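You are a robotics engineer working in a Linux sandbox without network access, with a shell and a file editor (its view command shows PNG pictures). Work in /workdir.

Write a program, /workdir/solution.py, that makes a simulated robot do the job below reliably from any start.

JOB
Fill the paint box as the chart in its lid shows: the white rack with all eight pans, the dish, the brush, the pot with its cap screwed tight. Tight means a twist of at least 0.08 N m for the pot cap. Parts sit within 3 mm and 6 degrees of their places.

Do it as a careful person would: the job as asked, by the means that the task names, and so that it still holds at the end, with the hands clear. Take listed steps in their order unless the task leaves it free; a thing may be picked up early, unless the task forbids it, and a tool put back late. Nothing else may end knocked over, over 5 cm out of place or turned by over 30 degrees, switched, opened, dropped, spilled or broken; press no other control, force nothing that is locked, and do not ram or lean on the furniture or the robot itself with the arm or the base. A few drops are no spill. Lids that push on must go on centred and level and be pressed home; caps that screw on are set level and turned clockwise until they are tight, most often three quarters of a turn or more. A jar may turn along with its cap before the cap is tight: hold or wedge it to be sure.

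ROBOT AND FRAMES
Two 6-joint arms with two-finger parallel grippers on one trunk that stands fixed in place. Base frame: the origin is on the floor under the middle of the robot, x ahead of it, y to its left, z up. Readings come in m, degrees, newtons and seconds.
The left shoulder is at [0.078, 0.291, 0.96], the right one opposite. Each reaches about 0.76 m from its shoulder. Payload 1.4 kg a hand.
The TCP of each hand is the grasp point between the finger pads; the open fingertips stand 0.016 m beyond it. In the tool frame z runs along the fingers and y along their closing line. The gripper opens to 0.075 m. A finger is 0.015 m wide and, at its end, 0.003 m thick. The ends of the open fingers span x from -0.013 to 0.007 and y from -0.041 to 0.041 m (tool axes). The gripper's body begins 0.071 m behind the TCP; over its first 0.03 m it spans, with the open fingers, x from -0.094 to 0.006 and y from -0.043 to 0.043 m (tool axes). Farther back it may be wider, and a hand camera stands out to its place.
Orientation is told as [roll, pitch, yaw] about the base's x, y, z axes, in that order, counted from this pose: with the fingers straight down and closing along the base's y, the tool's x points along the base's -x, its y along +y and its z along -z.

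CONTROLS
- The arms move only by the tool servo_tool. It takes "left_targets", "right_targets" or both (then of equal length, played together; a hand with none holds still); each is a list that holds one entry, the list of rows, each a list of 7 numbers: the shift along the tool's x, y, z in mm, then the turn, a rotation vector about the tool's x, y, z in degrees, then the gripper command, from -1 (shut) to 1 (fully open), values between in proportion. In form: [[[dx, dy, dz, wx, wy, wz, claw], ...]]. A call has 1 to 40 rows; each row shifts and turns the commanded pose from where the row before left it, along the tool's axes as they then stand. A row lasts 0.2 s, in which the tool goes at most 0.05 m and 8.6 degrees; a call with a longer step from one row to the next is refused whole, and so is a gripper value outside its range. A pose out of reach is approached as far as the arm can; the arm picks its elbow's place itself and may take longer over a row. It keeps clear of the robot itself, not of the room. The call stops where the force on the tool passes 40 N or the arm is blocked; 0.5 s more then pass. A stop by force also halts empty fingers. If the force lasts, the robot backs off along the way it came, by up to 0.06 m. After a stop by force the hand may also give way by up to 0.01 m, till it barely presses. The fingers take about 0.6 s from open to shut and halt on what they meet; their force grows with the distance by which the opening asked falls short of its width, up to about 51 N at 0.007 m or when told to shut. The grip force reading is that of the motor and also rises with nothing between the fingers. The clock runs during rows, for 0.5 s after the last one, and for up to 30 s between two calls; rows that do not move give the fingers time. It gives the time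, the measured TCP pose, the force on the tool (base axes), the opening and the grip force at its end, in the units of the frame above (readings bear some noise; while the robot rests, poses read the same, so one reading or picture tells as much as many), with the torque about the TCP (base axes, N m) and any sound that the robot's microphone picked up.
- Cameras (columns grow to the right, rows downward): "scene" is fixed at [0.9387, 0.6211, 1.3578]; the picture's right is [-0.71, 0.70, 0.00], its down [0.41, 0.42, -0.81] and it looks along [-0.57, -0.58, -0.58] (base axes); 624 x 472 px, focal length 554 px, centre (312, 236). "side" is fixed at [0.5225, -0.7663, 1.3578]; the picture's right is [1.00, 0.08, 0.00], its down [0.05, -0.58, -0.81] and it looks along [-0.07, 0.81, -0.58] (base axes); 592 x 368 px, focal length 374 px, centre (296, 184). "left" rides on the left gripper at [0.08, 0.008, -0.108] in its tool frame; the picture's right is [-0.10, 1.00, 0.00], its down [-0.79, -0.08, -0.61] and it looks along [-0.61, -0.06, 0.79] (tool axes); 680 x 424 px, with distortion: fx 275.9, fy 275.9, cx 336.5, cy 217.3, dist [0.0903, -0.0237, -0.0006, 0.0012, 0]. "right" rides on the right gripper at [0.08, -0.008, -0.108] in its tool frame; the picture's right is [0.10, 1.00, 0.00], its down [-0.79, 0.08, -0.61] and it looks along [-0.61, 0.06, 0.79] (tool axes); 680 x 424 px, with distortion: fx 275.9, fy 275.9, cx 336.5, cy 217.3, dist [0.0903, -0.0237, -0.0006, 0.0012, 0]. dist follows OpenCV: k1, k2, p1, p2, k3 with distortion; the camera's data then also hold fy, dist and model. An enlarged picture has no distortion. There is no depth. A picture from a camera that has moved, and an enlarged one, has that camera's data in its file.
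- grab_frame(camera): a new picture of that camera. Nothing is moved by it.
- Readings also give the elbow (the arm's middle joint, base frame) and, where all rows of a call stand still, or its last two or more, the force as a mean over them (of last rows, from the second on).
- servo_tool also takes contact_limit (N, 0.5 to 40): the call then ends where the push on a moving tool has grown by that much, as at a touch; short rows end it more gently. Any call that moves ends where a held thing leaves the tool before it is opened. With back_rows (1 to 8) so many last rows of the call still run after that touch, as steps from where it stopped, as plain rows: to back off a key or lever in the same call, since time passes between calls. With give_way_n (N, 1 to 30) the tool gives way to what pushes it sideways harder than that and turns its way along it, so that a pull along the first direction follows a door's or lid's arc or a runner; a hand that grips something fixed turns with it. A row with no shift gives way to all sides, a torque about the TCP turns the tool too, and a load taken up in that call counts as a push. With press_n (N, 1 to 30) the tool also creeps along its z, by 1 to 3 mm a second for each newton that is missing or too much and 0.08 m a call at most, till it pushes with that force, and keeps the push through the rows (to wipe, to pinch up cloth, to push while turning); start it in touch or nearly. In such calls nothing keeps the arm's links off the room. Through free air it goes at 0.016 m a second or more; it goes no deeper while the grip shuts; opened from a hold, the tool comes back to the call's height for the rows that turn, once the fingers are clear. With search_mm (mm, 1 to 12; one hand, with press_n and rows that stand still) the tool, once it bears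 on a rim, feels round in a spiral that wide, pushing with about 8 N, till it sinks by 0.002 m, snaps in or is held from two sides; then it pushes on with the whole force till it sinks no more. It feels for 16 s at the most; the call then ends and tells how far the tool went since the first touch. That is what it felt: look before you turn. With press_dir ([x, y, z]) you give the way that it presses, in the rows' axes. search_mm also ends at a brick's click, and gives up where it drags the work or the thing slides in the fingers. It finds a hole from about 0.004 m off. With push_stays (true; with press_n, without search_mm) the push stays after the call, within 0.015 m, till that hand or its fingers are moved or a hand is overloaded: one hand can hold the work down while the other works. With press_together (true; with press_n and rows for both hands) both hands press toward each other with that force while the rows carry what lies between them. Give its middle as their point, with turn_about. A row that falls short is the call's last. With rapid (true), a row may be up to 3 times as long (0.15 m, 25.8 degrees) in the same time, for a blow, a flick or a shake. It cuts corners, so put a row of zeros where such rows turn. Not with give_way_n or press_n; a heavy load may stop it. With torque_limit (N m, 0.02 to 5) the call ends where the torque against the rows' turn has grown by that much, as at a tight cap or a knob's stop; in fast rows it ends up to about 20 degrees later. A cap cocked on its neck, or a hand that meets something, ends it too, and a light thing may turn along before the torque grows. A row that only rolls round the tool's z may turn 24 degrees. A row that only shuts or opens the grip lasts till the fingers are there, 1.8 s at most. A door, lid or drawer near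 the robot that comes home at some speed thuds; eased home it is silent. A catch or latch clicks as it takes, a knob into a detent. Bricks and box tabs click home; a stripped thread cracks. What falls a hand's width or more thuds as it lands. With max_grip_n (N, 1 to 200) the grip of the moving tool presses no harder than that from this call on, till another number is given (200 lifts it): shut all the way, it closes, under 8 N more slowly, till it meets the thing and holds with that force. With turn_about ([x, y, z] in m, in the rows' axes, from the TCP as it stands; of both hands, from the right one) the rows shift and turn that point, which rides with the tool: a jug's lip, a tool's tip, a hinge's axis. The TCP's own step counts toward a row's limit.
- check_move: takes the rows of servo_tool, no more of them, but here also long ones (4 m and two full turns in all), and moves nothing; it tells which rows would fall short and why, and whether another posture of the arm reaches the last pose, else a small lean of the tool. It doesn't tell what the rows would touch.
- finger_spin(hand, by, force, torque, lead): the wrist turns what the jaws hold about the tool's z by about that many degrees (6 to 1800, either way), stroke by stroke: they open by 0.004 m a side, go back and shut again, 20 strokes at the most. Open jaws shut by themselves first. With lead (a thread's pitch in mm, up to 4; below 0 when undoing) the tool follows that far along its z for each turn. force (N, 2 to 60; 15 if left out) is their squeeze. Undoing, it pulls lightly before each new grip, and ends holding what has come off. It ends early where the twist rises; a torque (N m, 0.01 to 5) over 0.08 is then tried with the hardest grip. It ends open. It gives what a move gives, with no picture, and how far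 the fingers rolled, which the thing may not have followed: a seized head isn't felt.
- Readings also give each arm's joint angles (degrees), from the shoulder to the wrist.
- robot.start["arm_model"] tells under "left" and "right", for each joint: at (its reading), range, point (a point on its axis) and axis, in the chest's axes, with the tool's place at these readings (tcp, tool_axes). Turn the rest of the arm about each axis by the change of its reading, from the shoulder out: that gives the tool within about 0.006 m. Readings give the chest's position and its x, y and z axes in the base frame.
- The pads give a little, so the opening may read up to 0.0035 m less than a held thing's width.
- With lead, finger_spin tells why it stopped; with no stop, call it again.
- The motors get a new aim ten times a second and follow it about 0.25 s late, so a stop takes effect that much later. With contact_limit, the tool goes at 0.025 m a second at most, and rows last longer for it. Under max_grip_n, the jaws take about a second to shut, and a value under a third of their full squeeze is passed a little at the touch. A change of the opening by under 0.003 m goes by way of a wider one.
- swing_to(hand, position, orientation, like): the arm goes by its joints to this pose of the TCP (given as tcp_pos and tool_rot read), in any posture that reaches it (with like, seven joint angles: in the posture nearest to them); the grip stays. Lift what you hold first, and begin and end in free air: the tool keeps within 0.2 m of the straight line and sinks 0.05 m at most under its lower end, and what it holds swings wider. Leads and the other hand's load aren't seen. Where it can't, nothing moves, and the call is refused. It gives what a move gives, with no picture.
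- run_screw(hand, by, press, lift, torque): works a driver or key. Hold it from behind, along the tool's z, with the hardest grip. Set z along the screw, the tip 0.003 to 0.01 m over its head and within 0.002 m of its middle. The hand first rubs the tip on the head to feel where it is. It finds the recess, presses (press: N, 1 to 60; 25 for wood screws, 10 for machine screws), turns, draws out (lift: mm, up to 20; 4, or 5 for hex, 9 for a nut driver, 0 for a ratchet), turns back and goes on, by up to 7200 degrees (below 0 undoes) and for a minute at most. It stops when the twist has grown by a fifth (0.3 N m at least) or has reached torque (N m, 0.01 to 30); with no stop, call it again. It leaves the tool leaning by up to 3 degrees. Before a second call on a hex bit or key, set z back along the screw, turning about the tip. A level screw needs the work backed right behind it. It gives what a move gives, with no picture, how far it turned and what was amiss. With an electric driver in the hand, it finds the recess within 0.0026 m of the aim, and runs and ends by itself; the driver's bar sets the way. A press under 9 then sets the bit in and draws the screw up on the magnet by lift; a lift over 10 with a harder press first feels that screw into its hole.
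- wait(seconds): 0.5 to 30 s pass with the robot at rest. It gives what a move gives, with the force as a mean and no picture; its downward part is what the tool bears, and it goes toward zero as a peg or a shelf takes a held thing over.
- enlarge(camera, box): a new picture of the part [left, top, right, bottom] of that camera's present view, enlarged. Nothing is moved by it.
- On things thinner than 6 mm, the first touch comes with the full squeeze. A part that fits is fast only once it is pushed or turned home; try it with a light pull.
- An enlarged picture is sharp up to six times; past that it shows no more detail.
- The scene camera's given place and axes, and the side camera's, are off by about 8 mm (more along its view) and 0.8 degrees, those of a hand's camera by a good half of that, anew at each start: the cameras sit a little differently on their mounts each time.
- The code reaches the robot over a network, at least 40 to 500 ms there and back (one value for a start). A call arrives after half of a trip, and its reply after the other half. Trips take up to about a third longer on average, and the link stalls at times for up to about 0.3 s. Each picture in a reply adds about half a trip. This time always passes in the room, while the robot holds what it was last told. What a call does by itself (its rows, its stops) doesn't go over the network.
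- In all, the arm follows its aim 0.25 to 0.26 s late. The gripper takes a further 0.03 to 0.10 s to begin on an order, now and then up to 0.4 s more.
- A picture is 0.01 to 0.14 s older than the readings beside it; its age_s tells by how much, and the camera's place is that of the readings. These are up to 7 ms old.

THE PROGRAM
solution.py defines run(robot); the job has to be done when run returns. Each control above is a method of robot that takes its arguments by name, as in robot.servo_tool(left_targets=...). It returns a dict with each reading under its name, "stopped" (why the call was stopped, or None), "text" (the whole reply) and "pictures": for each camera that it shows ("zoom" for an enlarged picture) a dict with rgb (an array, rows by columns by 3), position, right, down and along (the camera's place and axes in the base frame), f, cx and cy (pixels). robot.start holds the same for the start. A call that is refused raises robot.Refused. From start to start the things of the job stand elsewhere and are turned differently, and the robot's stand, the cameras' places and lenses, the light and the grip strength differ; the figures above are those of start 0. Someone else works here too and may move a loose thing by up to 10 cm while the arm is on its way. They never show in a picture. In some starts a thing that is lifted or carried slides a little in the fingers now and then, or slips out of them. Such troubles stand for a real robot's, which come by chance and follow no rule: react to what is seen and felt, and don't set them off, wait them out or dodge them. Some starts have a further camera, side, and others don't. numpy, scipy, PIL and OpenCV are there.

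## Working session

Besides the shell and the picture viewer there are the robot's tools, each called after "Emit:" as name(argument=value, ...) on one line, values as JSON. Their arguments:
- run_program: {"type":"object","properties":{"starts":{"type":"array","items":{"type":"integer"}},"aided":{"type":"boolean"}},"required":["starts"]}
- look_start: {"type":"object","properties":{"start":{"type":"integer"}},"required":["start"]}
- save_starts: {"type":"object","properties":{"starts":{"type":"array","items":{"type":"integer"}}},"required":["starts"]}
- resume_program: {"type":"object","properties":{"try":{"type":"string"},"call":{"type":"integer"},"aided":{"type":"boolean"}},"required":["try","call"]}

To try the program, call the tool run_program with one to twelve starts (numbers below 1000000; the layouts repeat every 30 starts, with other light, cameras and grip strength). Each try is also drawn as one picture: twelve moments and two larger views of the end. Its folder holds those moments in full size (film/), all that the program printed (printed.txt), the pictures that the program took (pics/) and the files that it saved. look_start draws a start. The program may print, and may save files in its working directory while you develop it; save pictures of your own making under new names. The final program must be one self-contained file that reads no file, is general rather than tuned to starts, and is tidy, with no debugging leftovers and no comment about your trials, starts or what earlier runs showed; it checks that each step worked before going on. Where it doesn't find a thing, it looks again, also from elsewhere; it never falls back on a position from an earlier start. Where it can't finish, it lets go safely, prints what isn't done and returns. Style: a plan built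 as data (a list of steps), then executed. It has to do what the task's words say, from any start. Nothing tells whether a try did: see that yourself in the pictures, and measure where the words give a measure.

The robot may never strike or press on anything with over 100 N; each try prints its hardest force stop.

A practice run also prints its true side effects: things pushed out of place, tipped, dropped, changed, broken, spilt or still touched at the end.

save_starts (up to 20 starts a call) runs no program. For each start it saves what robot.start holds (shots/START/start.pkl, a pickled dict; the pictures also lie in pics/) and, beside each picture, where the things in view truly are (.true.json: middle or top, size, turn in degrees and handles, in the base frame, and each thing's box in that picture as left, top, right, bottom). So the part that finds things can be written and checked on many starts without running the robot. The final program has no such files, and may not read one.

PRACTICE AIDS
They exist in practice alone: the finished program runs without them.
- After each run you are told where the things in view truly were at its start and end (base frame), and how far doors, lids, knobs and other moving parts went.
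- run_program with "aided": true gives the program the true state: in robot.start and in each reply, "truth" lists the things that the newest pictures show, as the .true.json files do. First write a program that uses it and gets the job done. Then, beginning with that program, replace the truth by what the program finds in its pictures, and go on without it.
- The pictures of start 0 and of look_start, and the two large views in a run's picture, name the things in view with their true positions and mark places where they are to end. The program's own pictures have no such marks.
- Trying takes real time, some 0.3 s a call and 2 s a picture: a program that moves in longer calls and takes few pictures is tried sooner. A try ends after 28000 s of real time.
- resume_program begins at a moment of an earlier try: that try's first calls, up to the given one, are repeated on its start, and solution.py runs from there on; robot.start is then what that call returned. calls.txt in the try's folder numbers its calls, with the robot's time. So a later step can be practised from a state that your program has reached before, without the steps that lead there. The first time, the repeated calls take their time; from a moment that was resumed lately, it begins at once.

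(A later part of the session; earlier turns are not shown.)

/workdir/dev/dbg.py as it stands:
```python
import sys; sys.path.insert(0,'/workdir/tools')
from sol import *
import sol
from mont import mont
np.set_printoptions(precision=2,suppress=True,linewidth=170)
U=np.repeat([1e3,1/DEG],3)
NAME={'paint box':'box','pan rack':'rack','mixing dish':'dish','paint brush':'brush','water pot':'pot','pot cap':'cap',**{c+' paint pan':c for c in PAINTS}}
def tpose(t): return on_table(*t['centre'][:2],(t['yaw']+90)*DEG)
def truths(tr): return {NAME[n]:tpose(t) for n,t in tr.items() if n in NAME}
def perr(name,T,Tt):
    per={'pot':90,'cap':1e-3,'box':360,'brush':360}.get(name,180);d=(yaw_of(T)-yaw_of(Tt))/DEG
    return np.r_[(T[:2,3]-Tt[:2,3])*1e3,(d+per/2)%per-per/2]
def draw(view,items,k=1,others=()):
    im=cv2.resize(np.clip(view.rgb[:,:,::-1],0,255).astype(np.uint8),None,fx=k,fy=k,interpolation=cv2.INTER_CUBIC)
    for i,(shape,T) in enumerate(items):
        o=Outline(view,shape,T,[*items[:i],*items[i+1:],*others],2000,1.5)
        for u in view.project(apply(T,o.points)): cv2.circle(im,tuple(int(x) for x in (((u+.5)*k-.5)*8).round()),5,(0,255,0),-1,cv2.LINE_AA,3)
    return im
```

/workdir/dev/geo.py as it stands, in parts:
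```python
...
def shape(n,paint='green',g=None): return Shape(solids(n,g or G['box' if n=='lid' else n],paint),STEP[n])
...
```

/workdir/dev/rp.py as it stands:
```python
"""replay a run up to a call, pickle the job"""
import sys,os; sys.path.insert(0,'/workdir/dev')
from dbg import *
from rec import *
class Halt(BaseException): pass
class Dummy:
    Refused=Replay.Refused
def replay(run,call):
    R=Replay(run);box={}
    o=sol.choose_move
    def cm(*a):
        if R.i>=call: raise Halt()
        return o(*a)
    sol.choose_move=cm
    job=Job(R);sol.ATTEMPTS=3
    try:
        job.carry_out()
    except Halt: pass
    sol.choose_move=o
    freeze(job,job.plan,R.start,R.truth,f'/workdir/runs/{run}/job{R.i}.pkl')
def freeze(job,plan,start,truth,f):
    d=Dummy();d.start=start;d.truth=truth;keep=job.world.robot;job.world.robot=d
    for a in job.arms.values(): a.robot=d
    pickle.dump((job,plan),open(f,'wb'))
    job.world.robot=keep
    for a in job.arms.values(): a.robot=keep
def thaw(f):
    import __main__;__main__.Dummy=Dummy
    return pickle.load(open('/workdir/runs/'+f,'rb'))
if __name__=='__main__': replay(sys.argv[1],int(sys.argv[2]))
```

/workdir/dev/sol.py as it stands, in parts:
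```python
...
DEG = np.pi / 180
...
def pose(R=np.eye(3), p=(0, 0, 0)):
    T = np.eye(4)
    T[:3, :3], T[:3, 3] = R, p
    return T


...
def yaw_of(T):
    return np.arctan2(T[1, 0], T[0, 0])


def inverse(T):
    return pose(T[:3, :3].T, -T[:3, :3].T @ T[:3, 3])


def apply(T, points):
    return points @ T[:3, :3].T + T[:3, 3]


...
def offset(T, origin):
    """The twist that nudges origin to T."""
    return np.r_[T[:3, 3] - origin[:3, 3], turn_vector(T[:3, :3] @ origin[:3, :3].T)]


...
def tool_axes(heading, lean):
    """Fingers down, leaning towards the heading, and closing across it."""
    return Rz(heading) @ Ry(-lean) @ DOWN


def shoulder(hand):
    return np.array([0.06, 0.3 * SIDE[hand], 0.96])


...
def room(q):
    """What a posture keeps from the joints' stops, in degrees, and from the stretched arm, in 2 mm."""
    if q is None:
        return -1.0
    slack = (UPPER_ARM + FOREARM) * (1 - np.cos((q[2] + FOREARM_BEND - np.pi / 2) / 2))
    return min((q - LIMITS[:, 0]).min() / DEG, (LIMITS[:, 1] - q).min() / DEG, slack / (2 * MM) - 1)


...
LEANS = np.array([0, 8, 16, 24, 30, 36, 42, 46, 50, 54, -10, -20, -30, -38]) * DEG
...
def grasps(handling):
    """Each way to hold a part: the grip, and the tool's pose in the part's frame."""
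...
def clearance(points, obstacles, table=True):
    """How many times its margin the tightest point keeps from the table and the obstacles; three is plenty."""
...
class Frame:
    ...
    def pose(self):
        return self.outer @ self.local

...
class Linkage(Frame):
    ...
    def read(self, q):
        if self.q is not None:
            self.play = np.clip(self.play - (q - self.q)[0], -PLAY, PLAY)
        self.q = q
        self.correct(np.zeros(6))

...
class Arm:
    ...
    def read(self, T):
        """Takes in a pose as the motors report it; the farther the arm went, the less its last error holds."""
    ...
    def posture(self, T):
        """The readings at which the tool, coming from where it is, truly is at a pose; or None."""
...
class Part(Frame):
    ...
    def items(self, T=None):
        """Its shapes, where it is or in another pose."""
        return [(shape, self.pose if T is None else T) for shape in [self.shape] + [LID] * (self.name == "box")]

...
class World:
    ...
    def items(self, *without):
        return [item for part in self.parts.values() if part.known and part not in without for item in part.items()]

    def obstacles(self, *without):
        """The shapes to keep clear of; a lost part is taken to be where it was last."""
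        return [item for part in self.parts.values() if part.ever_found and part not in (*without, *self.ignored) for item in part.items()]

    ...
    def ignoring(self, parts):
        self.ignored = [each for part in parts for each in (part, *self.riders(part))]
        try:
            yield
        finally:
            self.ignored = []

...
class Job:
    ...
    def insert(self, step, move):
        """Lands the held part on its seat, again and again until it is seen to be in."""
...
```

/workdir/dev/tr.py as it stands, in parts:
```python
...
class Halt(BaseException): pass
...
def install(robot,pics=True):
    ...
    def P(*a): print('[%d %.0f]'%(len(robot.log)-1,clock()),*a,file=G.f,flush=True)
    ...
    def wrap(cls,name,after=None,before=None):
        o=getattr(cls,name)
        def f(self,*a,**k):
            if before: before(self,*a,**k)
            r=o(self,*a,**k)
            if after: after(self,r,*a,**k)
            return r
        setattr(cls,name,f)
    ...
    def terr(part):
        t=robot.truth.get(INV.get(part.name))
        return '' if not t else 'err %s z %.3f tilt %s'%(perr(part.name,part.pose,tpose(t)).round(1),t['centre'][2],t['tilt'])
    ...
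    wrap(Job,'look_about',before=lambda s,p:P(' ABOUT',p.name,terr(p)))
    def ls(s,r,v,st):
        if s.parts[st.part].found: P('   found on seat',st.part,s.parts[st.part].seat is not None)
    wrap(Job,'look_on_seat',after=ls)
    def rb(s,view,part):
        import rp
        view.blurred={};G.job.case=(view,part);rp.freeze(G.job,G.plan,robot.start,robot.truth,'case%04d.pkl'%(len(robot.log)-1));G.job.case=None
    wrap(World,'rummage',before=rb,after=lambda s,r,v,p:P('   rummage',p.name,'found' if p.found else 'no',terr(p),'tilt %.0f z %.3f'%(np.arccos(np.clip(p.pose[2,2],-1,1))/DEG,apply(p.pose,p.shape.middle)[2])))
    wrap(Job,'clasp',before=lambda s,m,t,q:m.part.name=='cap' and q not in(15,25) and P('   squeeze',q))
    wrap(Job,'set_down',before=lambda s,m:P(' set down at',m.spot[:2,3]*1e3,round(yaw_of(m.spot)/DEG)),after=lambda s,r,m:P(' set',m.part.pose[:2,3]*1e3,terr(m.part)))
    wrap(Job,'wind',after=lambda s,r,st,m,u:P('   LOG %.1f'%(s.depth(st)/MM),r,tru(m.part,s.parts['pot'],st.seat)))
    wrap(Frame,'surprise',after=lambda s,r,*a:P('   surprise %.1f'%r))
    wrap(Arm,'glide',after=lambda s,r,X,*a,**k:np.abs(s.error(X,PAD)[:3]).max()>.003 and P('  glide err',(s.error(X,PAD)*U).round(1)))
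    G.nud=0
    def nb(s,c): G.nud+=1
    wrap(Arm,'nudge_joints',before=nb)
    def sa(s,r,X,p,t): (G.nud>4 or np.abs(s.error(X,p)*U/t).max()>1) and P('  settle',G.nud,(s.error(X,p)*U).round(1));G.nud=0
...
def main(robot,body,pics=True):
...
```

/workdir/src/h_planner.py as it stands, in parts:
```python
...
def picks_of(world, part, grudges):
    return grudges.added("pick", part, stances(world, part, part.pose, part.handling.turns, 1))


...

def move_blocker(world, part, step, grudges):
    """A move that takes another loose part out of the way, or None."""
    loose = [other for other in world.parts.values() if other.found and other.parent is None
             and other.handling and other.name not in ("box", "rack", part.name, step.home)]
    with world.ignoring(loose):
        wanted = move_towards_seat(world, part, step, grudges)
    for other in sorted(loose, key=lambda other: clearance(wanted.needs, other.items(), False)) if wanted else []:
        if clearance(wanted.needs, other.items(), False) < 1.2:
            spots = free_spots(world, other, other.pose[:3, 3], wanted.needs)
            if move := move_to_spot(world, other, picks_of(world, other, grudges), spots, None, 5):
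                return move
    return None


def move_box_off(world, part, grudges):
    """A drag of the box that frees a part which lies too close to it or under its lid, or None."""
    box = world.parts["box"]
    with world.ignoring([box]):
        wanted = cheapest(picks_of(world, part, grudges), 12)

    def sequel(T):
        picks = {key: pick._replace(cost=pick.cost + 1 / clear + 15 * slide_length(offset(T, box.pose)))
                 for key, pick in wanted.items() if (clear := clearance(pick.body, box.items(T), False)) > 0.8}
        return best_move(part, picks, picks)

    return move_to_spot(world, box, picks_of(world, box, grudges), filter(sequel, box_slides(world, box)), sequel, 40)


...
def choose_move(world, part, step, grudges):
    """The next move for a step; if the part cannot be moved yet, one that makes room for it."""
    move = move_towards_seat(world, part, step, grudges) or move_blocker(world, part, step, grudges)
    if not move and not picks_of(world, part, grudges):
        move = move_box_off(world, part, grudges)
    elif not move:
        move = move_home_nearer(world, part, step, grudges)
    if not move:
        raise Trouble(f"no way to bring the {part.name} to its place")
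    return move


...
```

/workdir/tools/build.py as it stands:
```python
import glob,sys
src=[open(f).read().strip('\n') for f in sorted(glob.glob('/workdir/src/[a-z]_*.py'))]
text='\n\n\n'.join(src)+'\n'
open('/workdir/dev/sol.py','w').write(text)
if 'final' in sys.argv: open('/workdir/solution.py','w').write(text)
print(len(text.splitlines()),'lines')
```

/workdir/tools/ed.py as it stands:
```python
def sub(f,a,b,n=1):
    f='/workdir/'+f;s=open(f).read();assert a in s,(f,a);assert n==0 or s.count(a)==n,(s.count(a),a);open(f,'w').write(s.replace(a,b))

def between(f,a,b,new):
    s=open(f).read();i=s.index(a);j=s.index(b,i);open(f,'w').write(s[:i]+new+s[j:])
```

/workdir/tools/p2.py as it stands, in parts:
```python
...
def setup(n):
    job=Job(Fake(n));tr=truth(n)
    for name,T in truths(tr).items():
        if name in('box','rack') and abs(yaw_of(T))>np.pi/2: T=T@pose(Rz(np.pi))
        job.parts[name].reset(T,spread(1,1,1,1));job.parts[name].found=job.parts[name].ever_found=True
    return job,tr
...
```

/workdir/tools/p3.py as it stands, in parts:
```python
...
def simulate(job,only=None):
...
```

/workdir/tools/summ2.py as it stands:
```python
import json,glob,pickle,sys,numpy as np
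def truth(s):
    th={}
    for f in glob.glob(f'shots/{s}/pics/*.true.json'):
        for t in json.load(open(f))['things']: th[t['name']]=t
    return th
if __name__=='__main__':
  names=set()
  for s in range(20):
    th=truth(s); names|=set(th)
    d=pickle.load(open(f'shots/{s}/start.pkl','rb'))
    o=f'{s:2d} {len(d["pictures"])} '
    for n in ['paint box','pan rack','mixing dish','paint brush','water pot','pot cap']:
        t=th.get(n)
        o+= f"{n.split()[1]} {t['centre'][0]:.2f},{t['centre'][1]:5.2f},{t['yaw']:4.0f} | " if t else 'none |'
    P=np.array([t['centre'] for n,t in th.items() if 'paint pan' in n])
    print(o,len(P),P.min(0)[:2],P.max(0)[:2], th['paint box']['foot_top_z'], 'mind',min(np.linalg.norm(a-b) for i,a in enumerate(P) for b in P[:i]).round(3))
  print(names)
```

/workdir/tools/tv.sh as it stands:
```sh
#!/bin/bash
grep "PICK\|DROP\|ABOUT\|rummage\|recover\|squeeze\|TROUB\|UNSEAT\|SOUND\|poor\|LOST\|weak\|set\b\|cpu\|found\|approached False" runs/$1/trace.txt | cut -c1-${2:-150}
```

View /workdir/runs/023_start1/pics/000_scene.png

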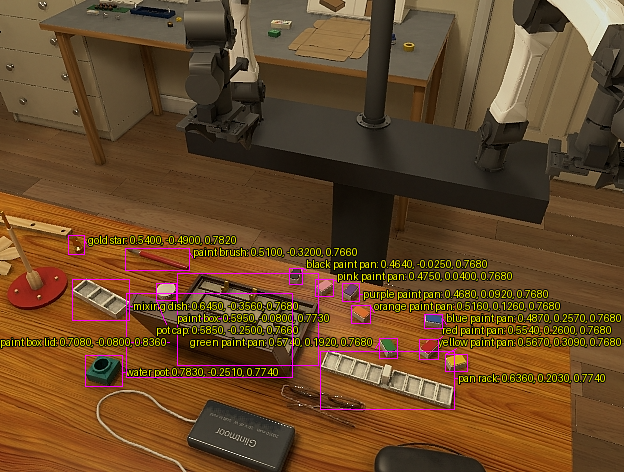

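View /workdir/runs/023_start1/pics/000_side.png

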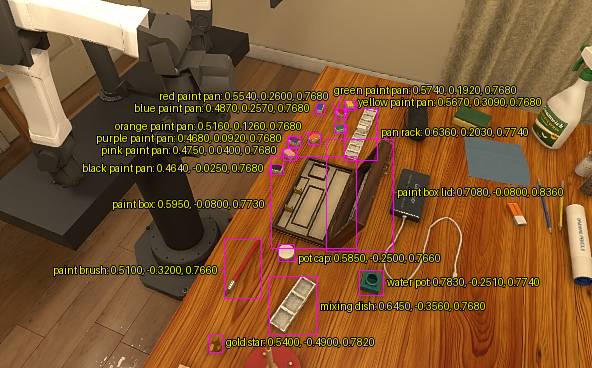

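```bash
cd /workdir; cat tools/p2.py | head -30; cat > /tmp/l.py <<'E'
import sys; sys.path.insert(0,'/workdir/dev');sys.path.insert(0,'/workdir/tools')
from p2 import *
for n in range(20):
    job,tr=setup(n);b=job.parts['box'].pose
    s='%2d box %s %3.0f'%(n,(b[:2,3]*1e3).round(),yaw_of(b)/DEG)
    for k in('rack','dish','brush','pot','cap'):
        p=job.parts[k]
        if p.found: s+=' %s %s'%(k,(p.pose[:2,3]*1e3).round().astype(int))+(str((apply(inverse(b),p.pose[:3,3])[:2]*1e3).round().astype(int)) if k in('pot','cap') else '')
    s+=' panx %.3f'%max(job.parts[k].pose[0,3] for k in PAINTS if job.parts[k].found)
    print(s)
E
python /tmp/l.py
```

```text
import sys,pickle,time; sys.path.insert(0,'/workdir/dev')
from dbg import *
from summ2 import truth
class Fake:
    def __init__(s,n): s.start=pickle.load(open(f'/workdir/shots/{n}/start.pkl','rb'))
def setup(n):
    job=Job(Fake(n));tr=truth(n)
    for name,T in truths(tr).items():
        if name in('box','rack') and abs(yaw_of(T))>np.pi/2: T=T@pose(Rz(np.pi))
        job.parts[name].reset(T,spread(1,1,1,1));job.parts[name].found=job.parts[name].ever_found=True
    return job,tr
if __name__=='__main__':
  for n in range(20):
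    job,tr=setup(n);B=job.parts['box'].pose;line=[]
    T=B@shift(*np.array([*POCKETS['pot'][:2],7.8+20])*MM)
    for arm in job.arms.values():
        best=[]
        for lean in (0,8,16,24,30,36,42):
            ok=[]
            for h in range(-180,180,5):
                R=tool_axes(h*DEG,lean*DEG);X=T@pose(R,(*-(R@PAD)[:2],4*MM-(TIP_CORNERS@R[2]).min()));q=arm.posture(X)
                ok.append(room(q)>3 and clearance(arm.body(q,.047),job.parts['box'].items())>0)
            run=max((len(list(g)) for k,g in itertools.groupby(ok+ok) if k),default=0);best.append(min(run,72)*5)
        line.append(best)
    print(n,(T[:2,3]*1e3).round(),line)
 0 box [552. -29.]   4 rack [580 307] dish [ 562 -261] brush [ 418 -283] pot [ 709 -157][ 148 -139] cap [ 494 -368][ -82 -334] panx 0.497
 1 box [595. -80.]   0 rack [636 203] dish [ 645 -356] brush [ 510 -320] pot [ 783 -251][ 188 -171] cap [ 585 -250][ -10 -170] panx 0.574
 2 box [ 441. -133.]   3 rack [506 195] dish [ 620 -341] brush [ 382 -400] pot [ 473 -363][  20 -231] cap [ 471 -440][  14 -308] panx 0.468
 3 box [551. -56.]   1 rack [590 209] dish [ 425 -117] brush [ 454 -313] pot [ 627 -318][  71 -263] cap [ 691 -325][ 135 -271] panx 0.516
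 4 box [459.  16.]   0 rack [490 301] dish [ 463 -225] brush [ 339 -191] pot [341  -3][-118  -19] cap [ 573 -218][ 114 -234] panx 0.548
 5 box [ 606. -106.]   0 rack [636 227] dish [ 606 -343] brush [ 515 -304] pot [ 729 -351][ 123 -245] cap [ 467 -298][-139 -192] panx 0.553
 6 box [ 433. -184.]  -1 rack [508  83] dish [ 506 -428] brush [ 317 -350] pot [ 634 -374][ 204 -186] cap [ 397 -401][ -32 -218] panx 0.439
 7 box [624. -55.]  -5 rack [640 250] dish [ 600 -270] brush [ 513 -218] pot [487 -48][-137   -5] cap [ 463 -139][-153  -98] panx 0.699
 8 box [535. -50.]   8 rack [511 367] dish [ 668 -284] brush [ 465 -292] pot [391 -58][-144   12] cap [ 360 -334][-213 -257] panx 0.505
 9 box [ 505. -133.]  -3 rack [561 149] dish [ 505 -319] brush [ 381 -316] pot [ 390 -165][-113  -38] cap [ 643 -223][143 -83] panx 0.483
10 box [607. -52.]   3 rack [630 273] dish [ 597 -242] brush [ 478 -249] pot [487 -71][-121  -13] cap [ 538 -372][ -86 -316] panx 0.564
11 box [ 459. -141.]   3 rack [491 144] dish [ 494 -365] brush [ 341 -321] pot [ 416 -360][ -54 -216] cap [ 568 -368][  97 -232] panx 0.413
12 box [ 590. -102.]  -4 rack [623 182] dish [ 758 -355] brush [ 468 -357] pot [ 560 -432][  -7 -331] cap [ 652 -353][  79 -246] panx 0.685
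13 box [503.  23.]  -1 rack [521 335] dish [ 596 -200] brush [ 453 -254] pot [ 357 -234][-141 -260] cap [ 365 -102][-136 -127] panx 0.709
14 box [ 545. -130.]   0 rack [603 163] dish [ 547 -409] brush [ 463 -367] pot [ 429 -202][-116  -72] cap [ 391 -280][-154 -150] panx 0.530
15 box [499.  -7.]   2 rack [551 297] dish [ 657 -303] brush [ 482 -239] pot [ 361 -183][-144 -171] cap [ 378 -106][-124  -95] panx 0.476
16 box [499.  24.]  -1 rack [540 315] dish [ 639 -279] brush [ 428 -260] pot [377  56][-123   30] cap [ 620 -102][ 123 -124] panx 0.462
17 box [445. -30.]   0 rack [490 251] dish [ 531 -259] brush [ 329 -231] pot [ 332 -381][-113 -351] cap [ 436 -211][  -9 -181] panx 0.414
18 box [ 545. -180.]   0 rack [573 110] dish [ 544 -392] brush [ 460 -436] pot [ 641 -354][  96 -174] cap [ 699 -415][ 154 -235] panx 0.479
19 box [ 449. -113.]   0 rack [487 188] dish [ 424 -315] brush [ 354 -386] pot [ 582 -259][ 133 -146] cap [ 519 -446][  70 -333] panx 0.554
```

```bash
cd /workdir; cat > /tmp/l.py <<'E'
import sys; sys.path.insert(0,'/workdir/dev');sys.path.insert(0,'/workdir/tools')
from p2 import *
job,tr=setup(1);p=job.parts['pot'];arm=job.arms['right'];print(yaw_of(p.pose)/DEG, np.hypot(*(p.pose[:2,3]-shoulder('right')[:2])))
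obst=job.world.obstacles(p)
def slack(X):
    X=inverse(arm.base.local)@X
    R=X[:3,:3]@Ry(-np.pi/2);w=X[:3,3]-R@WRIST_TO_TCP-shoulder('right');h=np.arctan2(w[1],w[0]);R=Rz(-h)@R;pitch=np.arctan2(-R[2,0],R[0,0])
    out,up=np.hypot(*w[:2])-.02-.074*np.cos(pitch),w[2]+.074*np.sin(pitch)
    return (UPPER_ARM+FOREARM-np.hypot(out,up))*1e3
for tips,short in((10.5,0),(14,15),(15.5,16),(12,17)):
  for dh in(0,10,20):
    s=''
    for lean in(46,50,54,57,60):
        best=[]
        for k in range(4):
          for sg in(-1,1):
            h=(k*90+sg*dh)*DEG;R=tool_axes(h,lean*DEG);pl=-R@PAD+Rz(h)@[-short,0,0]*MM
            X=p.pose@pose(R,(*pl[:2],tips*MM-(TIP_CORNERS@R[2]).min()))
            pts=np.vstack([BODY_SKIN]);P=np.c_[apply(X,pts[:,:3]),pts[:,3]]
            best.append((slack(X),(P[:,2].min()-TABLE)*1e3,clearance(P,obst,False)))
        s+=' | l%d slack %.0f low %.0f c%.1f'%(lean,*max(best))
    print(tips,short,dh,s)
E
python /tmp/l.py
```

```text
3.0 0.7246585402794893
10.5 0 0  | l46 slack -38 low 23 c0.8 | l50 slack -23 low 12 c0.8 | l54 slack -10 low 2 c0.7 | l57 slack -1 low -6 c0.3 | l60 slack 8 low -14 c0.0
10.5 0 10  | l46 slack -40 low 23 c0.9 | l50 slack -25 low 12 c-0.1 | l54 slack -12 low 2 c-0.0 | l57 slack -3 low -6 c-0.0 | l60 slack 5 low -14 c0.0
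10.5 0 20  | l46 slack -46 low 23 c0.9 | l50 slack -32 low 12 c0.1 | l54 slack -20 low 2 c-0.1 | l57 slack -11 low -6 c0.3 | l60 slack -2 low -14 c-0.1
14 15 0  | l46 slack -23 low 27 c0.5 | l50 slack -8 low 16 c0.6 | l54 slack 5 low 5 c0.3 | l57 slack 14 low -3 c-0.3 | l60 slack 23 low -11 c-0.5
14 15 10  | l46 slack -25 low 27 c1.1 | l50 slack -11 low 16 c0.8 | l54 slack 3 low 5 c0.9 | l57 slack 12 low -3 c0.7 | l60 slack 20 low -11 c0.5
14 15 20  | l46 slack -32 low 27 c1.1 | l50 slack -19 low 16 c0.5 | l54 slack -6 low 5 c0.3 | l57 slack 3 low -3 c-0.0 | l60 slack 11 low -11 c-0.0
15.5 16 0  | l46 slack -22 low 28 c0.5 | l50 slack -8 low 17 c0.5 | l54 slack 6 low 7 c0.3 | l57 slack 15 low -1 c-0.2 | l60 slack 24 low -9 c-0.3
15.5 16 10  | l46 slack -24 low 28 c1.0 | l50 slack -10 low 17 c0.8 | l54 slack 3 low 7 c1.0 | l57 slack 13 low -1 c0.9 | l60 slack 21 low -9 c0.5
15.5 16 20  | l46 slack -32 low 28 c1.1 | l50 slack -18 low 17 c0.4 | l54 slack -5 low 7 c0.5 | l57 slack 4 low -1 c-0.1 | l60 slack 12 low -9 c-0.1
12 17 0  | l46 slack -21 low 25 c0.4 | l50 slack -6 low 14 c0.5 | l54 slack 7 low 3 c0.5 | l57 slack 16 low -5 c-0.5 | l60 slack 25 low -13 c-0.6
12 17 10  | l46 slack -23 low 25 c0.7 | l50 slack -9 low 14 c1.1 | l54 slack 4 low 3 c0.9 | l57 slack 14 low -5 c0.7 | l60 slack 22 low -13 c0.4
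12 17 20  | l46 slack -30 low 25 c1.1 | l50 slack -17 low 14 c0.3 | l54 slack -4 low 3 c0.1 | l57 slack 5 low -5 c0.0 | l60 slack 13 low -13 c-0.1
```

```bash
cd /workdir; cat > /tmp/e.py <<'E'
import sys; sys.path.insert(0,'/workdir/tools')
from ed import *
f='src/h_planner.py'
between(f,'def move_blocker(world, part, step, grudges):','    with world.ignoring(loose):','''def loose_parts(world, part, step):
    """The other parts that may be moved out of a step's way."""
    return [other for other in world.parts.values() if other.found and other.parent is None
            and other.handling and other.name not in ("box", "rack", part.name, step.home)]


def move_blocker(world, part, step, grudges):
    """A move that takes another loose part out of the way, or None."""
    loose = loose_parts(world, part, step)
''')
sub(f,'''def move_box_off(world, part, grudges):''','''def move_box_off(world, part, grudges, others=()):''')
sub(f,'''    with world.ignoring([box]):''','''    with world.ignoring([box, *others]):''')
sub(f,'''        move = move_box_off(world, part, grudges)
''','''        move = move_box_off(world, part, grudges) or move_box_off(world, part, grudges, loose_parts(world, part, step))
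''')
E
python /tmp/e.py; python tools/build.py; cat > /tmp/l.py <<'E'
import sys; sys.path.insert(0,'/workdir/dev');sys.path.insert(0,'/workdir/tools')
from p3 import *
job,tr=setup(1);print(simulate(job,['pot','cap'])[:400])
job,tr=setup(1);w=job.world;p=job.parts['pot']
with w.ignoring([q for q in w.parts.values() if q is not p]):
    for (arm,i),s in picks_of(w,p,job.grudges).items(): print(arm.hand,p.grasps[i][0],LEANS[i%len(LEANS)]/DEG,s.cost,s.away)
E
python /tmp/l.py
```

```text
2187 lines
 box:r7/24(48)@0.58,-0.05[-15.  30.   0.] cap:r37/16(4)@0.50,-0.21 pot:r40/54(26) cap:r37/36s60(11)
right Grip(headings=(0,), width=40, tips=14, gap=5, short=15, cost=3, aside=0) 54.0 18.224990005838798 [-0.81 -0.04  0.59]
right Grip(headings=(0,), width=40, tips=15.5, gap=4, short=16, cost=8, aside=0) 54.0 18.104429557199666 [-0.81 -0.04  0.59]
```

```bash
cd /workdir; grep -c "loose_parts" src/h_planner.py; grep -c "self.dbg" src/*.py | tr '\n' ' '; cat > solution.py <<'E'
import sys; sys.path.insert(0,'/workdir/dev')
from tr import *
def body(robot,G):
    sol.ATTEMPTS=3;G.limit=1800
    sol.run(robot)
def run(robot): main(robot,body)
E
cp solution.py tools/wrapper.py; python - <<'E'
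import re
s=open('/workdir/dev/tr.py').read()
a=s.index("    def rb(s,view,part):");b=s.index("    wrap(Job,'clasp'")
s=s[:a]+"""    wrap(World,'rummage',after=lambda s,r,v,p:P('   rummage',p.name,[round(g.score,2) for g in r]))
    wrap(World,'bear_out',after=lambda s,r,v,p,g:P('   rummage borne out',p.name,'found' if p.found else 'no',terr(p),'tilt %.0f z %.3f'%(np.arccos(np.clip(p.pose[2,2],-1,1))/DEG,apply(p.pose,p.shape.middle)[2])))
"""+s[b:]
open('/workdir/dev/tr.py','w').write(s)
E
python tools/build.py; cd dev && python -c "import tr"
```

```text
3
src/a_frames.py:0 src/b_shapes.py:0 src/c_vision.py:0 src/d_parts.py:0 src/e_filter.py:0 src/f_arm.py:0 src/g_world.py:0 src/h_planner.py:0 src/i_job.py:0 2187 lines
```

Emit:
run_program(starts=[1,31,43,48], aided=true)

```text
start 1: the program ran to its end; ended at 746 s after 345 calls; force stops 0; side effects: none; picture: runs/024_start1/film.png
truly, at the start (base frame, m): paint box middle [0.595, -0.08, 0.773], turned -90.0 degrees; pan rack middle [0.636, 0.203, 0.774], turned -90.0 degrees; yellow paint pan middle [0.567, 0.309, 0.768], turned -144.0 degrees; orange paint pan middle [0.516, 0.126, 0.768], turned -23.0 degrees; red paint pan middle [0.554, 0.26, 0.768], turned -115.0 degrees; pink paint pan middle [0.475, 0.04, 0.768], turned -119.0 degrees; purple paint pan middle [0.468, 0.092, 0.768], turned 75.0 degrees; blue paint pan middle [0.487, 0.257, 0.768], turned 6.0 degrees; green paint pan middle [0.574, 0.192, 0.768], turned -50.0 degrees; black paint pan middle [0.464, -0.025, 0.768], turned -85.0 degrees; mixing dish middle [0.645, -0.356, 0.768], turned -102.0 degrees; water pot middle [0.783, -0.251, 0.774], turned -87.0 degrees; paint brush middle [0.51, -0.32, 0.766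], turned -93.0 degrees; pot cap middle [0.585, -0.25, 0.766], turned 76.0 degrees; gold star middle [0.54, -0.49, 0.782], turned -91.0 degrees; paint box lid middle [0.708, -0.08, 0.836], turned to 110.0 degrees (shut 0.0, open 110.0)
truly, at the end (base frame, m): paint box middle [0.573, -0.071, 0.773], turned -93.0 degrees; pan rack middle [0.613, -0.073, 0.782], turned -93.0 degrees; yellow paint pan middle [0.618, 0.023, 0.78], turned -93.0 degrees; orange paint pan middle [0.617, -0.002, 0.78], turned -93.0 degrees; red paint pan middle [0.616, -0.027, 0.78], turned -93.0 degrees; pink paint pan middle [0.614, -0.053, 0.78], turned -93.0 degrees; purple paint pan middle [0.613, -0.094, 0.78], turned 87.0 degrees; blue paint pan middle [0.611, -0.119, 0.78], turned 87.0 degrees; green paint pan middle [0.61, -0.145, 0.78], turned -93.0 degrees; black paint pan middle [0.609, -0.17, 0.78], turned -93.0 degrees; mixing dish middle [0.564, -0.1, 0.776], turned -93.0 degrees; water pot middle [0.783, -0.251, 0.774], turned -87.0 degrees; paint brush middle [0.525, -0.1, 0.782], turned 87.0 degrees; pot cap middle [0.585, -0.25, 0.766], turned 76.0 degrees; gold star middle [0.54, -0.49, 0.782], turned -91.0 degrees; cross beam middle [0.51, -0.635, 0.765], turned -86.0 degrees
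truly, parts that move: paint box lid turns from 0 (shut) to 110 (open) degrees: 110 at the start, 110 to 110 on the way, 110 at the end
Not done: pot, cap

start 31: the program ran to its end; ended at 899 s after 377 calls; force stops 0; side effects: none; picture: runs/024_start31/film.png
truly, at the start (base frame, m): paint box middle [0.595, -0.08, 0.773], turned -90.0 degrees; pan rack middle [0.636, 0.203, 0.774], turned -90.0 degrees; yellow paint pan middle [0.567, 0.309, 0.768], turned -144.0 degrees; orange paint pan middle [0.516, 0.126, 0.768], turned -23.0 degrees; red paint pan middle [0.554, 0.26, 0.768], turned -115.0 degrees; pink paint pan middle [0.475, 0.04, 0.768], turned -119.0 degrees; purple paint pan middle [0.468, 0.092, 0.768], turned 75.0 degrees; blue paint pan middle [0.487, 0.257, 0.768], turned 6.0 degrees; green paint pan middle [0.574, 0.192, 0.768], turned -50.0 degrees; black paint pan middle [0.464, -0.025, 0.768], turned -85.0 degrees; mixing dish middle [0.645, -0.356, 0.768], turned -102.0 degrees; water pot middle [0.783, -0.251, 0.774], turned -87.0 degrees; paint brush middle [0.51, -0.32, 0.766], turned -93.0 degrees; pot cap middle [0.585, -0.25, 0.766], turned 76.0 degrees; gold star middle [0.54, -0.49, 0.782], turned -91.0 degrees; cross beam middle [0.51, -0.635, 0.765], turned -86.0 degrees
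truly, at the end (base frame, m): paint box middle [0.577, -0.071, 0.773], turned -90.0 degrees; pan rack middle [0.616, -0.072, 0.782], turned -90.0 degrees; yellow paint pan middle [0.617, 0.025, 0.78], turned -90.0 degrees; orange paint pan middle [0.617, 0.0, 0.78], turned -90.0 degrees; red paint pan middle [0.617, -0.026, 0.78], turned -90.0 degrees; pink paint pan middle [0.617, -0.051, 0.78], turned -90.0 degrees; purple paint pan middle [0.617, -0.093, 0.78], turned 90.0 degrees; blue paint pan middle [0.617, -0.118, 0.78], turned 90.0 degrees; green paint pan middle [0.616, -0.143, 0.78], turned -90.0 degrees; black paint pan middle [0.616, -0.169, 0.78], turned -90.0 degrees; mixing dish middle [0.569, -0.101, 0.776], turned -90.0 degrees; water pot middle [0.783, -0.251, 0.774], turned -87.0 degrees; paint brush middle [0.528, -0.102, 0.782], turned 89.0 degrees; pot cap middle [0.585, -0.25, 0.766], turned 76.0 degrees; gold star middle [0.54, -0.49, 0.782], turned -91.0 degrees; cross beam middle [0.51, -0.635, 0.765], turned -86.0 degrees
truly, parts that move: paint box lid turns from 0 (shut) to 110 (open) degrees: 110 at the start, 110 to 110 on the way, 110 at the end
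Not done: pot, cap

start 43: the program ran to its end; ended at 1132 s after 560 calls; force stops 0; side effects: none; picture: runs/024_start43/film.png
truly, at the start (base frame, m): paint box middle [0.503, 0.023, 0.773], turned -91.0 degrees; pan rack middle [0.52, 0.335, 0.774], turned -87.0 degrees; yellow paint pan middle [0.405, 0.316, 0.768], turned 44.0 degrees; orange paint pan middle [0.436, 0.194, 0.768], turned 27.0 degrees; red paint pan middle [0.444, 0.399, 0.768], turned -173.0 degrees; pink paint pan middle [0.343, 0.117, 0.768], turned -18.0 degrees; purple paint pan middle [0.364, 0.17, 0.768], turned 136.0 degrees; blue paint pan middle [0.458, 0.335, 0.768], turned 23.0 degrees; green paint pan middle [0.442, 0.247, 0.768], turned -156.0 degrees; black paint pan middle [0.709, 0.252, 0.768], turned 4.0 degrees; mixing dish middle [0.596, -0.199, 0.768], turned -13.0 degrees; water pot middle [0.357, -0.234, 0.774], turned -155.0 degrees; paint brush middle [0.453, -0.254, 0.766], turned -106.0 degrees; pot cap middle [0.365, -0.102, 0.766], turned 29.0 degrees; paint box lid middle [0.615, 0.022, 0.836], turned to 110.0 degrees (shut 0.0, open 110.0); gold star middle [0.44, -0.39, 0.782], turned -91.0 degrees
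truly, at the end (base frame, m): paint box middle [0.503, 0.023, 0.773], turned -91.0 degrees; pan rack middle [0.542, 0.023, 0.782], turned -91.0 degrees; yellow paint pan middle [0.543, 0.12, 0.78], turned 89.0 degrees; orange paint pan middle [0.543, 0.095, 0.78], turned 89.0 degrees; red paint pan middle [0.543, 0.069, 0.78], turned -91.0 degrees; pink paint pan middle [0.542, 0.044, 0.78], turned 90.0 degrees; purple paint pan middle [0.542, 0.003, 0.78], turned 89.0 degrees; blue paint pan middle [0.541, -0.023, 0.78], turned -91.0 degrees; green paint pan middle [0.542, -0.048, 0.78], turned 90.0 degrees; black paint pan middle [0.541, -0.074, 0.78], turned -91.0 degrees; mixing dish middle [0.494, -0.007, 0.776], turned 89.0 degrees; water pot middle [0.483, 0.109, 0.782], turned -91.0 degrees; paint brush middle [0.455, -0.006, 0.782], turned -91.0 degrees; pot cap middle [0.483, 0.109, 0.794], turned 102.0 degrees; gold star middle [0.44, -0.39, 0.782], turned -91.0 degrees; cross beam middle [0.41, -0.535, 0.765], turned -86.0 degrees
truly, parts that move: paint box lid turns from 0 (shut) to 110 (open) degrees: 110 at the start, 110 to 110 on the way, 110 at the end
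The box is filled and the cap is tight.

start 48: the program ran to its end; ended at 1343 s after 596 calls; force stops 0; side effects: none; picture: runs/024_start48/film.png
truly, at the start (base frame, m): paint box middle [0.545, -0.18, 0.773], turned -90.0 degrees; pan rack middle [0.573, 0.11, 0.774], turned -71.0 degrees; yellow paint pan middle [0.464, 0.043, 0.768], turned 18.0 degrees; orange paint pan middle [0.433, -0.258, 0.768], turned 40.0 degrees; red paint pan middle [0.412, -0.019, 0.768], turned -22.0 degrees; pink paint pan middle [0.435, -0.144, 0.768], turned -172.0 degrees; purple paint pan middle [0.479, 0.116, 0.768], turned -129.0 degrees; blue paint pan middle [0.45, 0.215, 0.768], turned 172.0 degrees; green paint pan middle [0.426, 0.133, 0.768], turned 36.0 degrees; black paint pan middle [0.433, -0.077, 0.768], turned -96.0 degrees; mixing dish middle [0.544, -0.392, 0.768], turned -81.0 degrees; water pot middle [0.641, -0.354, 0.774], turned -11.0 degrees; paint brush middle [0.46, -0.436, 0.766], turned -83.0 degrees; pot cap middle [0.699, -0.415, 0.766], turned 82.0 degrees; paint box lid middle [0.657, -0.18, 0.836], turned to 110.0 degrees (shut 0.0, open 110.0); gold star middle [0.49, -0.59, 0.782], turned -91.0 degrees
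truly, at the end (base frame, m): paint box middle [0.52, -0.184, 0.773], turned -92.0 degrees; pan rack middle [0.559, -0.185, 0.782], turned -92.0 degrees; yellow paint pan middle [0.562, -0.088, 0.78], turned 88.0 degrees; orange paint pan middle [0.562, -0.114, 0.78], turned 88.0 degrees; red paint pan middle [0.561, -0.139, 0.78], turned 88.0 degrees; pink paint pan middle [0.56, -0.165, 0.78], turned 88.0 degrees; purple paint pan middle [0.559, -0.206, 0.78], turned 88.0 degrees; blue paint pan middle [0.558, -0.231, 0.78], turned 88.0 degrees; green paint pan middle [0.557, -0.257, 0.78], turned 88.0 degrees; black paint pan middle [0.556, -0.282, 0.78], turned -92.0 degrees; mixing dish middle [0.511, -0.214, 0.776], turned 88.0 degrees; water pot middle [0.502, -0.099, 0.782], turned -92.0 degrees; paint brush middle [0.471, -0.213, 0.782], turned 88.0 degrees; pot cap middle [0.502, -0.099, 0.794], turned 171.0 degrees; gold star middle [0.49, -0.59, 0.782], turned -91.0 degrees; cross beam middle [0.46, -0.735, 0.765], turned -86.0 degrees
truly, parts that move: paint box lid turns from 0 (shut) to 110 (open) degrees: 110 at the start, 110 to 110 on the way, 110 at the end
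The box is filled and the cap is tight.
```

```bash
cd /workdir; tools/tv.sh 024_start1 160 | sed -n '/PICK brush/,$p' | head -40; echo; tools/tv.sh 024_start31 160 | sed -n '/PICK brush/,$p' | head -40; tools/tv.sh 024_start48 130 | sed -n '/PICK brush/,$p' | head -30
```

```text
[292 545] PICK brush right w 11.5 lean 8 cost 2.0 2.1  q [-6. 51. 78. 52. 96. 87.]
[318 597] PICK box right w 6.7 lean 24 cost 2.2 2.0 spot q [10. 56. 67. 34. 93.  9.]
[325 615]  set down at [563.22 -68.3 ] 0
[332 631]  set [570.49 -73.65] err [-2.5 -2.7  0.2] z 0.773 tilt 0
[332 631] TROUBLE no way to bring the pot to its place
[332 631] TROUBLE no way to bring the pot to its place
[332 631] TROUBLE no way to bring the pot to its place
[332 631] TROUBLE no way to bring the cap to its place
[332 631] TROUBLE no way to bring the cap to its place
[332 631] TROUBLE no way to bring the cap to its place
[338 676] TROUBLE no way to bring the pot to its place
[338 676] TROUBLE no way to bring the pot to its place
[338 676] TROUBLE no way to bring the pot to its place
[338 676] TROUBLE no way to bring the cap to its place
[338 676] TROUBLE no way to bring the cap to its place
[338 676] TROUBLE no way to bring the cap to its place
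[341 707] TROUBLE no way to bring the pot to its place
[341 707] TROUBLE no way to bring the pot to its place
[341 707] TROUBLE no way to bring the pot to its place
[341 707] TROUBLE no way to bring the cap to its place
[341 707] TROUBLE no way to bring the cap to its place
[341 707] TROUBLE no way to bring the cap to its place
[345 746] cpu 143

[295 619] PICK brush right w 11.5 lean 8 cost 1.9 2.0  q [-6. 50. 78. 52. 97. 87.]
[321 677] PICK box right w 6.7 lean 24 cost 2.2 2.0 spot q [10. 56. 67. 34. 93.  9.]
[328 696]  set down at [562.08 -66.81] 0
[335 714]  set [570.34 -72.83] err [-3.7 -0.8 -0.4] z 0.773 tilt 0
[335 714] TROUBLE no way to bring the pot to its place
[335 714] TROUBLE no way to bring the pot to its place
[335 714] TROUBLE no way to bring the pot to its place
[335 714] TROUBLE no way to bring the cap to its place
[335 714] TROUBLE no way to bring the cap to its place
[335 714] TROUBLE no way to bring the cap to its place
[341 760] PICK box right w 6.7 lean 16 cost 1.9 1.8 spot q [12. 58. 62. 45. 92. 14.]
[348 780]  set down at [555.83 -57.94] -4
[355 795]  set [561.83 -63.25] err [-4.2 -0.2  0.1] z 0.773 tilt 0
[355 795] TROUBLE no way to bring the pot to its place
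[355 795] TROUBLE no way to bring the pot to its place
[355 795] TROUBLE no way to bring the pot to its place
[355 795] TROUBLE no way to bring the cap to its place
[355 795] TROUBLE no way to bring the cap to its place
[355 795] TROUBLE no way to bring the cap to its place
[355 795] PICK box right w 6.7 lean 16 cost 1.8 2.2 spot q [13. 55. 67. 43. 93. 18.]
[363 827]  set down at [584.15 -78.16] -3
[370 846]  set [574.01 -72.58] err [-3.  -1.6 -0.4] z 0.773 tilt 0
[373 858] TROUBLE no way to bring the pot to its place
[373 858] TROUBLE no way to bring the pot to its place
[373 858] TROUBLE no way to bring the pot to its place
[373 858] TROUBLE no way to bring the cap to its place
[373 858] TROUBLE no way to bring the cap to its place
[373 858] TROUBLE no way to bring the cap to its place
[377 898] cpu 148
[343 803] PICK brush right w 11.5 lean 0 cost 1.6 1.4  q [-23.  51.  79.  53.  90.  58.]
[366 859] PICK pot right w 29 lean -30 cost 9.1 4.3  q [-16.  69.  49.  50.  63. 116.]
[393 938] PICK cap right w 37 lean 46 cost 4.7 4.8  q [-9. 69. 52. 15. 95.  2.]
[438 1042] PICK cap right w 37 lean 16 cost 3.0 3.0  q [ 24.  51.  68.  49.  79. -41.]
[579 1287] PICK box right w 6.7 lean 8 cost 1.2 1.5 spot q [-0. 45. 86. 43. 91.  8.]
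[585 1302]  set down at [ 537.08 -173.67] -3
[592 1323]  set [ 525.56 -177.91] err [5.6 6.1 1. ] z 0.773 tilt 0
[596 1343] cpu 117
```

```bash
cd /workdir/runs; (python ../dev/rp.py 024_start1 332 > /dev/null 2>&1 &  python ../dev/rp.py 024_start31 355 >/dev/null 2>&1; wait); ls 024_start1/*.pkl 024_start31/*.pkl; cat > /tmp/l.py <<'E'
import sys,glob; sys.path.insert(0,'/workdir/dev')
from rp import *
for run in('024_start1','024_start31'):
  job,plan=thaw(glob.glob(f'/workdir/runs/{run}/job*.pkl')[0][14:]);w=job.world;p=job.parts['pot'];arm=job.arms['right']
  print(run,p.found,p.pose[:3,3],yaw_of(p.pose)/DEG,'base',offset(arm.base.local,np.eye(4))/UNITS,arm.linkage.offsets/DEG,job.parts['box'].pose[:3,3])
  for i,(g,h) in enumerate(p.grasps):
    if g.short and LEANS[i%len(LEANS)]>49*DEG:
        for t in p.handling.turns:
            X=p.pose@t@h;q=arm.posture(X)
            if q is not None:
                b=arm.body(q,(g.width+1+2*g.gap)*MM)
                print(g.tips,LEANS[i%len(LEANS)]/DEG,'room %.1f'%room(q),(q/DEG).round(),'table %.2f'%clearance(b,[]),'box %.2f'%clearance(b,job.parts['box'].items(),False),'cap %.2f'%clearance(b,job.parts['cap'].items(),False))
E
python /tmp/l.py
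```

```text
024_start1/job332.pkl
024_start31/job355.pkl
024_start1 True [ 0.78 -0.25  0.76] 4.0048540947438225 base [ 6.11  1.86  1.96  0.11 -0.81  0.03] [ 0.28  1.19 -0.39 -0.65  1.85  0.91] [ 0.57 -0.07  0.76]
14 54.0 room -0.2 [ 3. 85. 23. 18. 88. -1.] table 0.57 box 1.41 cap 0.40
15.5 54.0 room 0.3 [ 3. 84. 25. 17. 88. -1.] table 0.76 box 1.20 cap 0.30
024_start31 True [ 0.78 -0.25  0.76] 3.7554386509246847 base [ 5.16  3.38  1.44  0.18 -0.78  0.04] [ 0.41  1.23 -0.56 -0.53  1.74  1.13] [ 0.56 -0.06  0.76]
14 54.0 room 0.0 [ 3. 84. 24. 18. 88. -1.] table 0.58 box 2.05 cap 0.42
15.5 54.0 room 0.5 [ 3. 83. 26. 17. 88. -1.] table 0.77 box 2.08 cap 0.32
```

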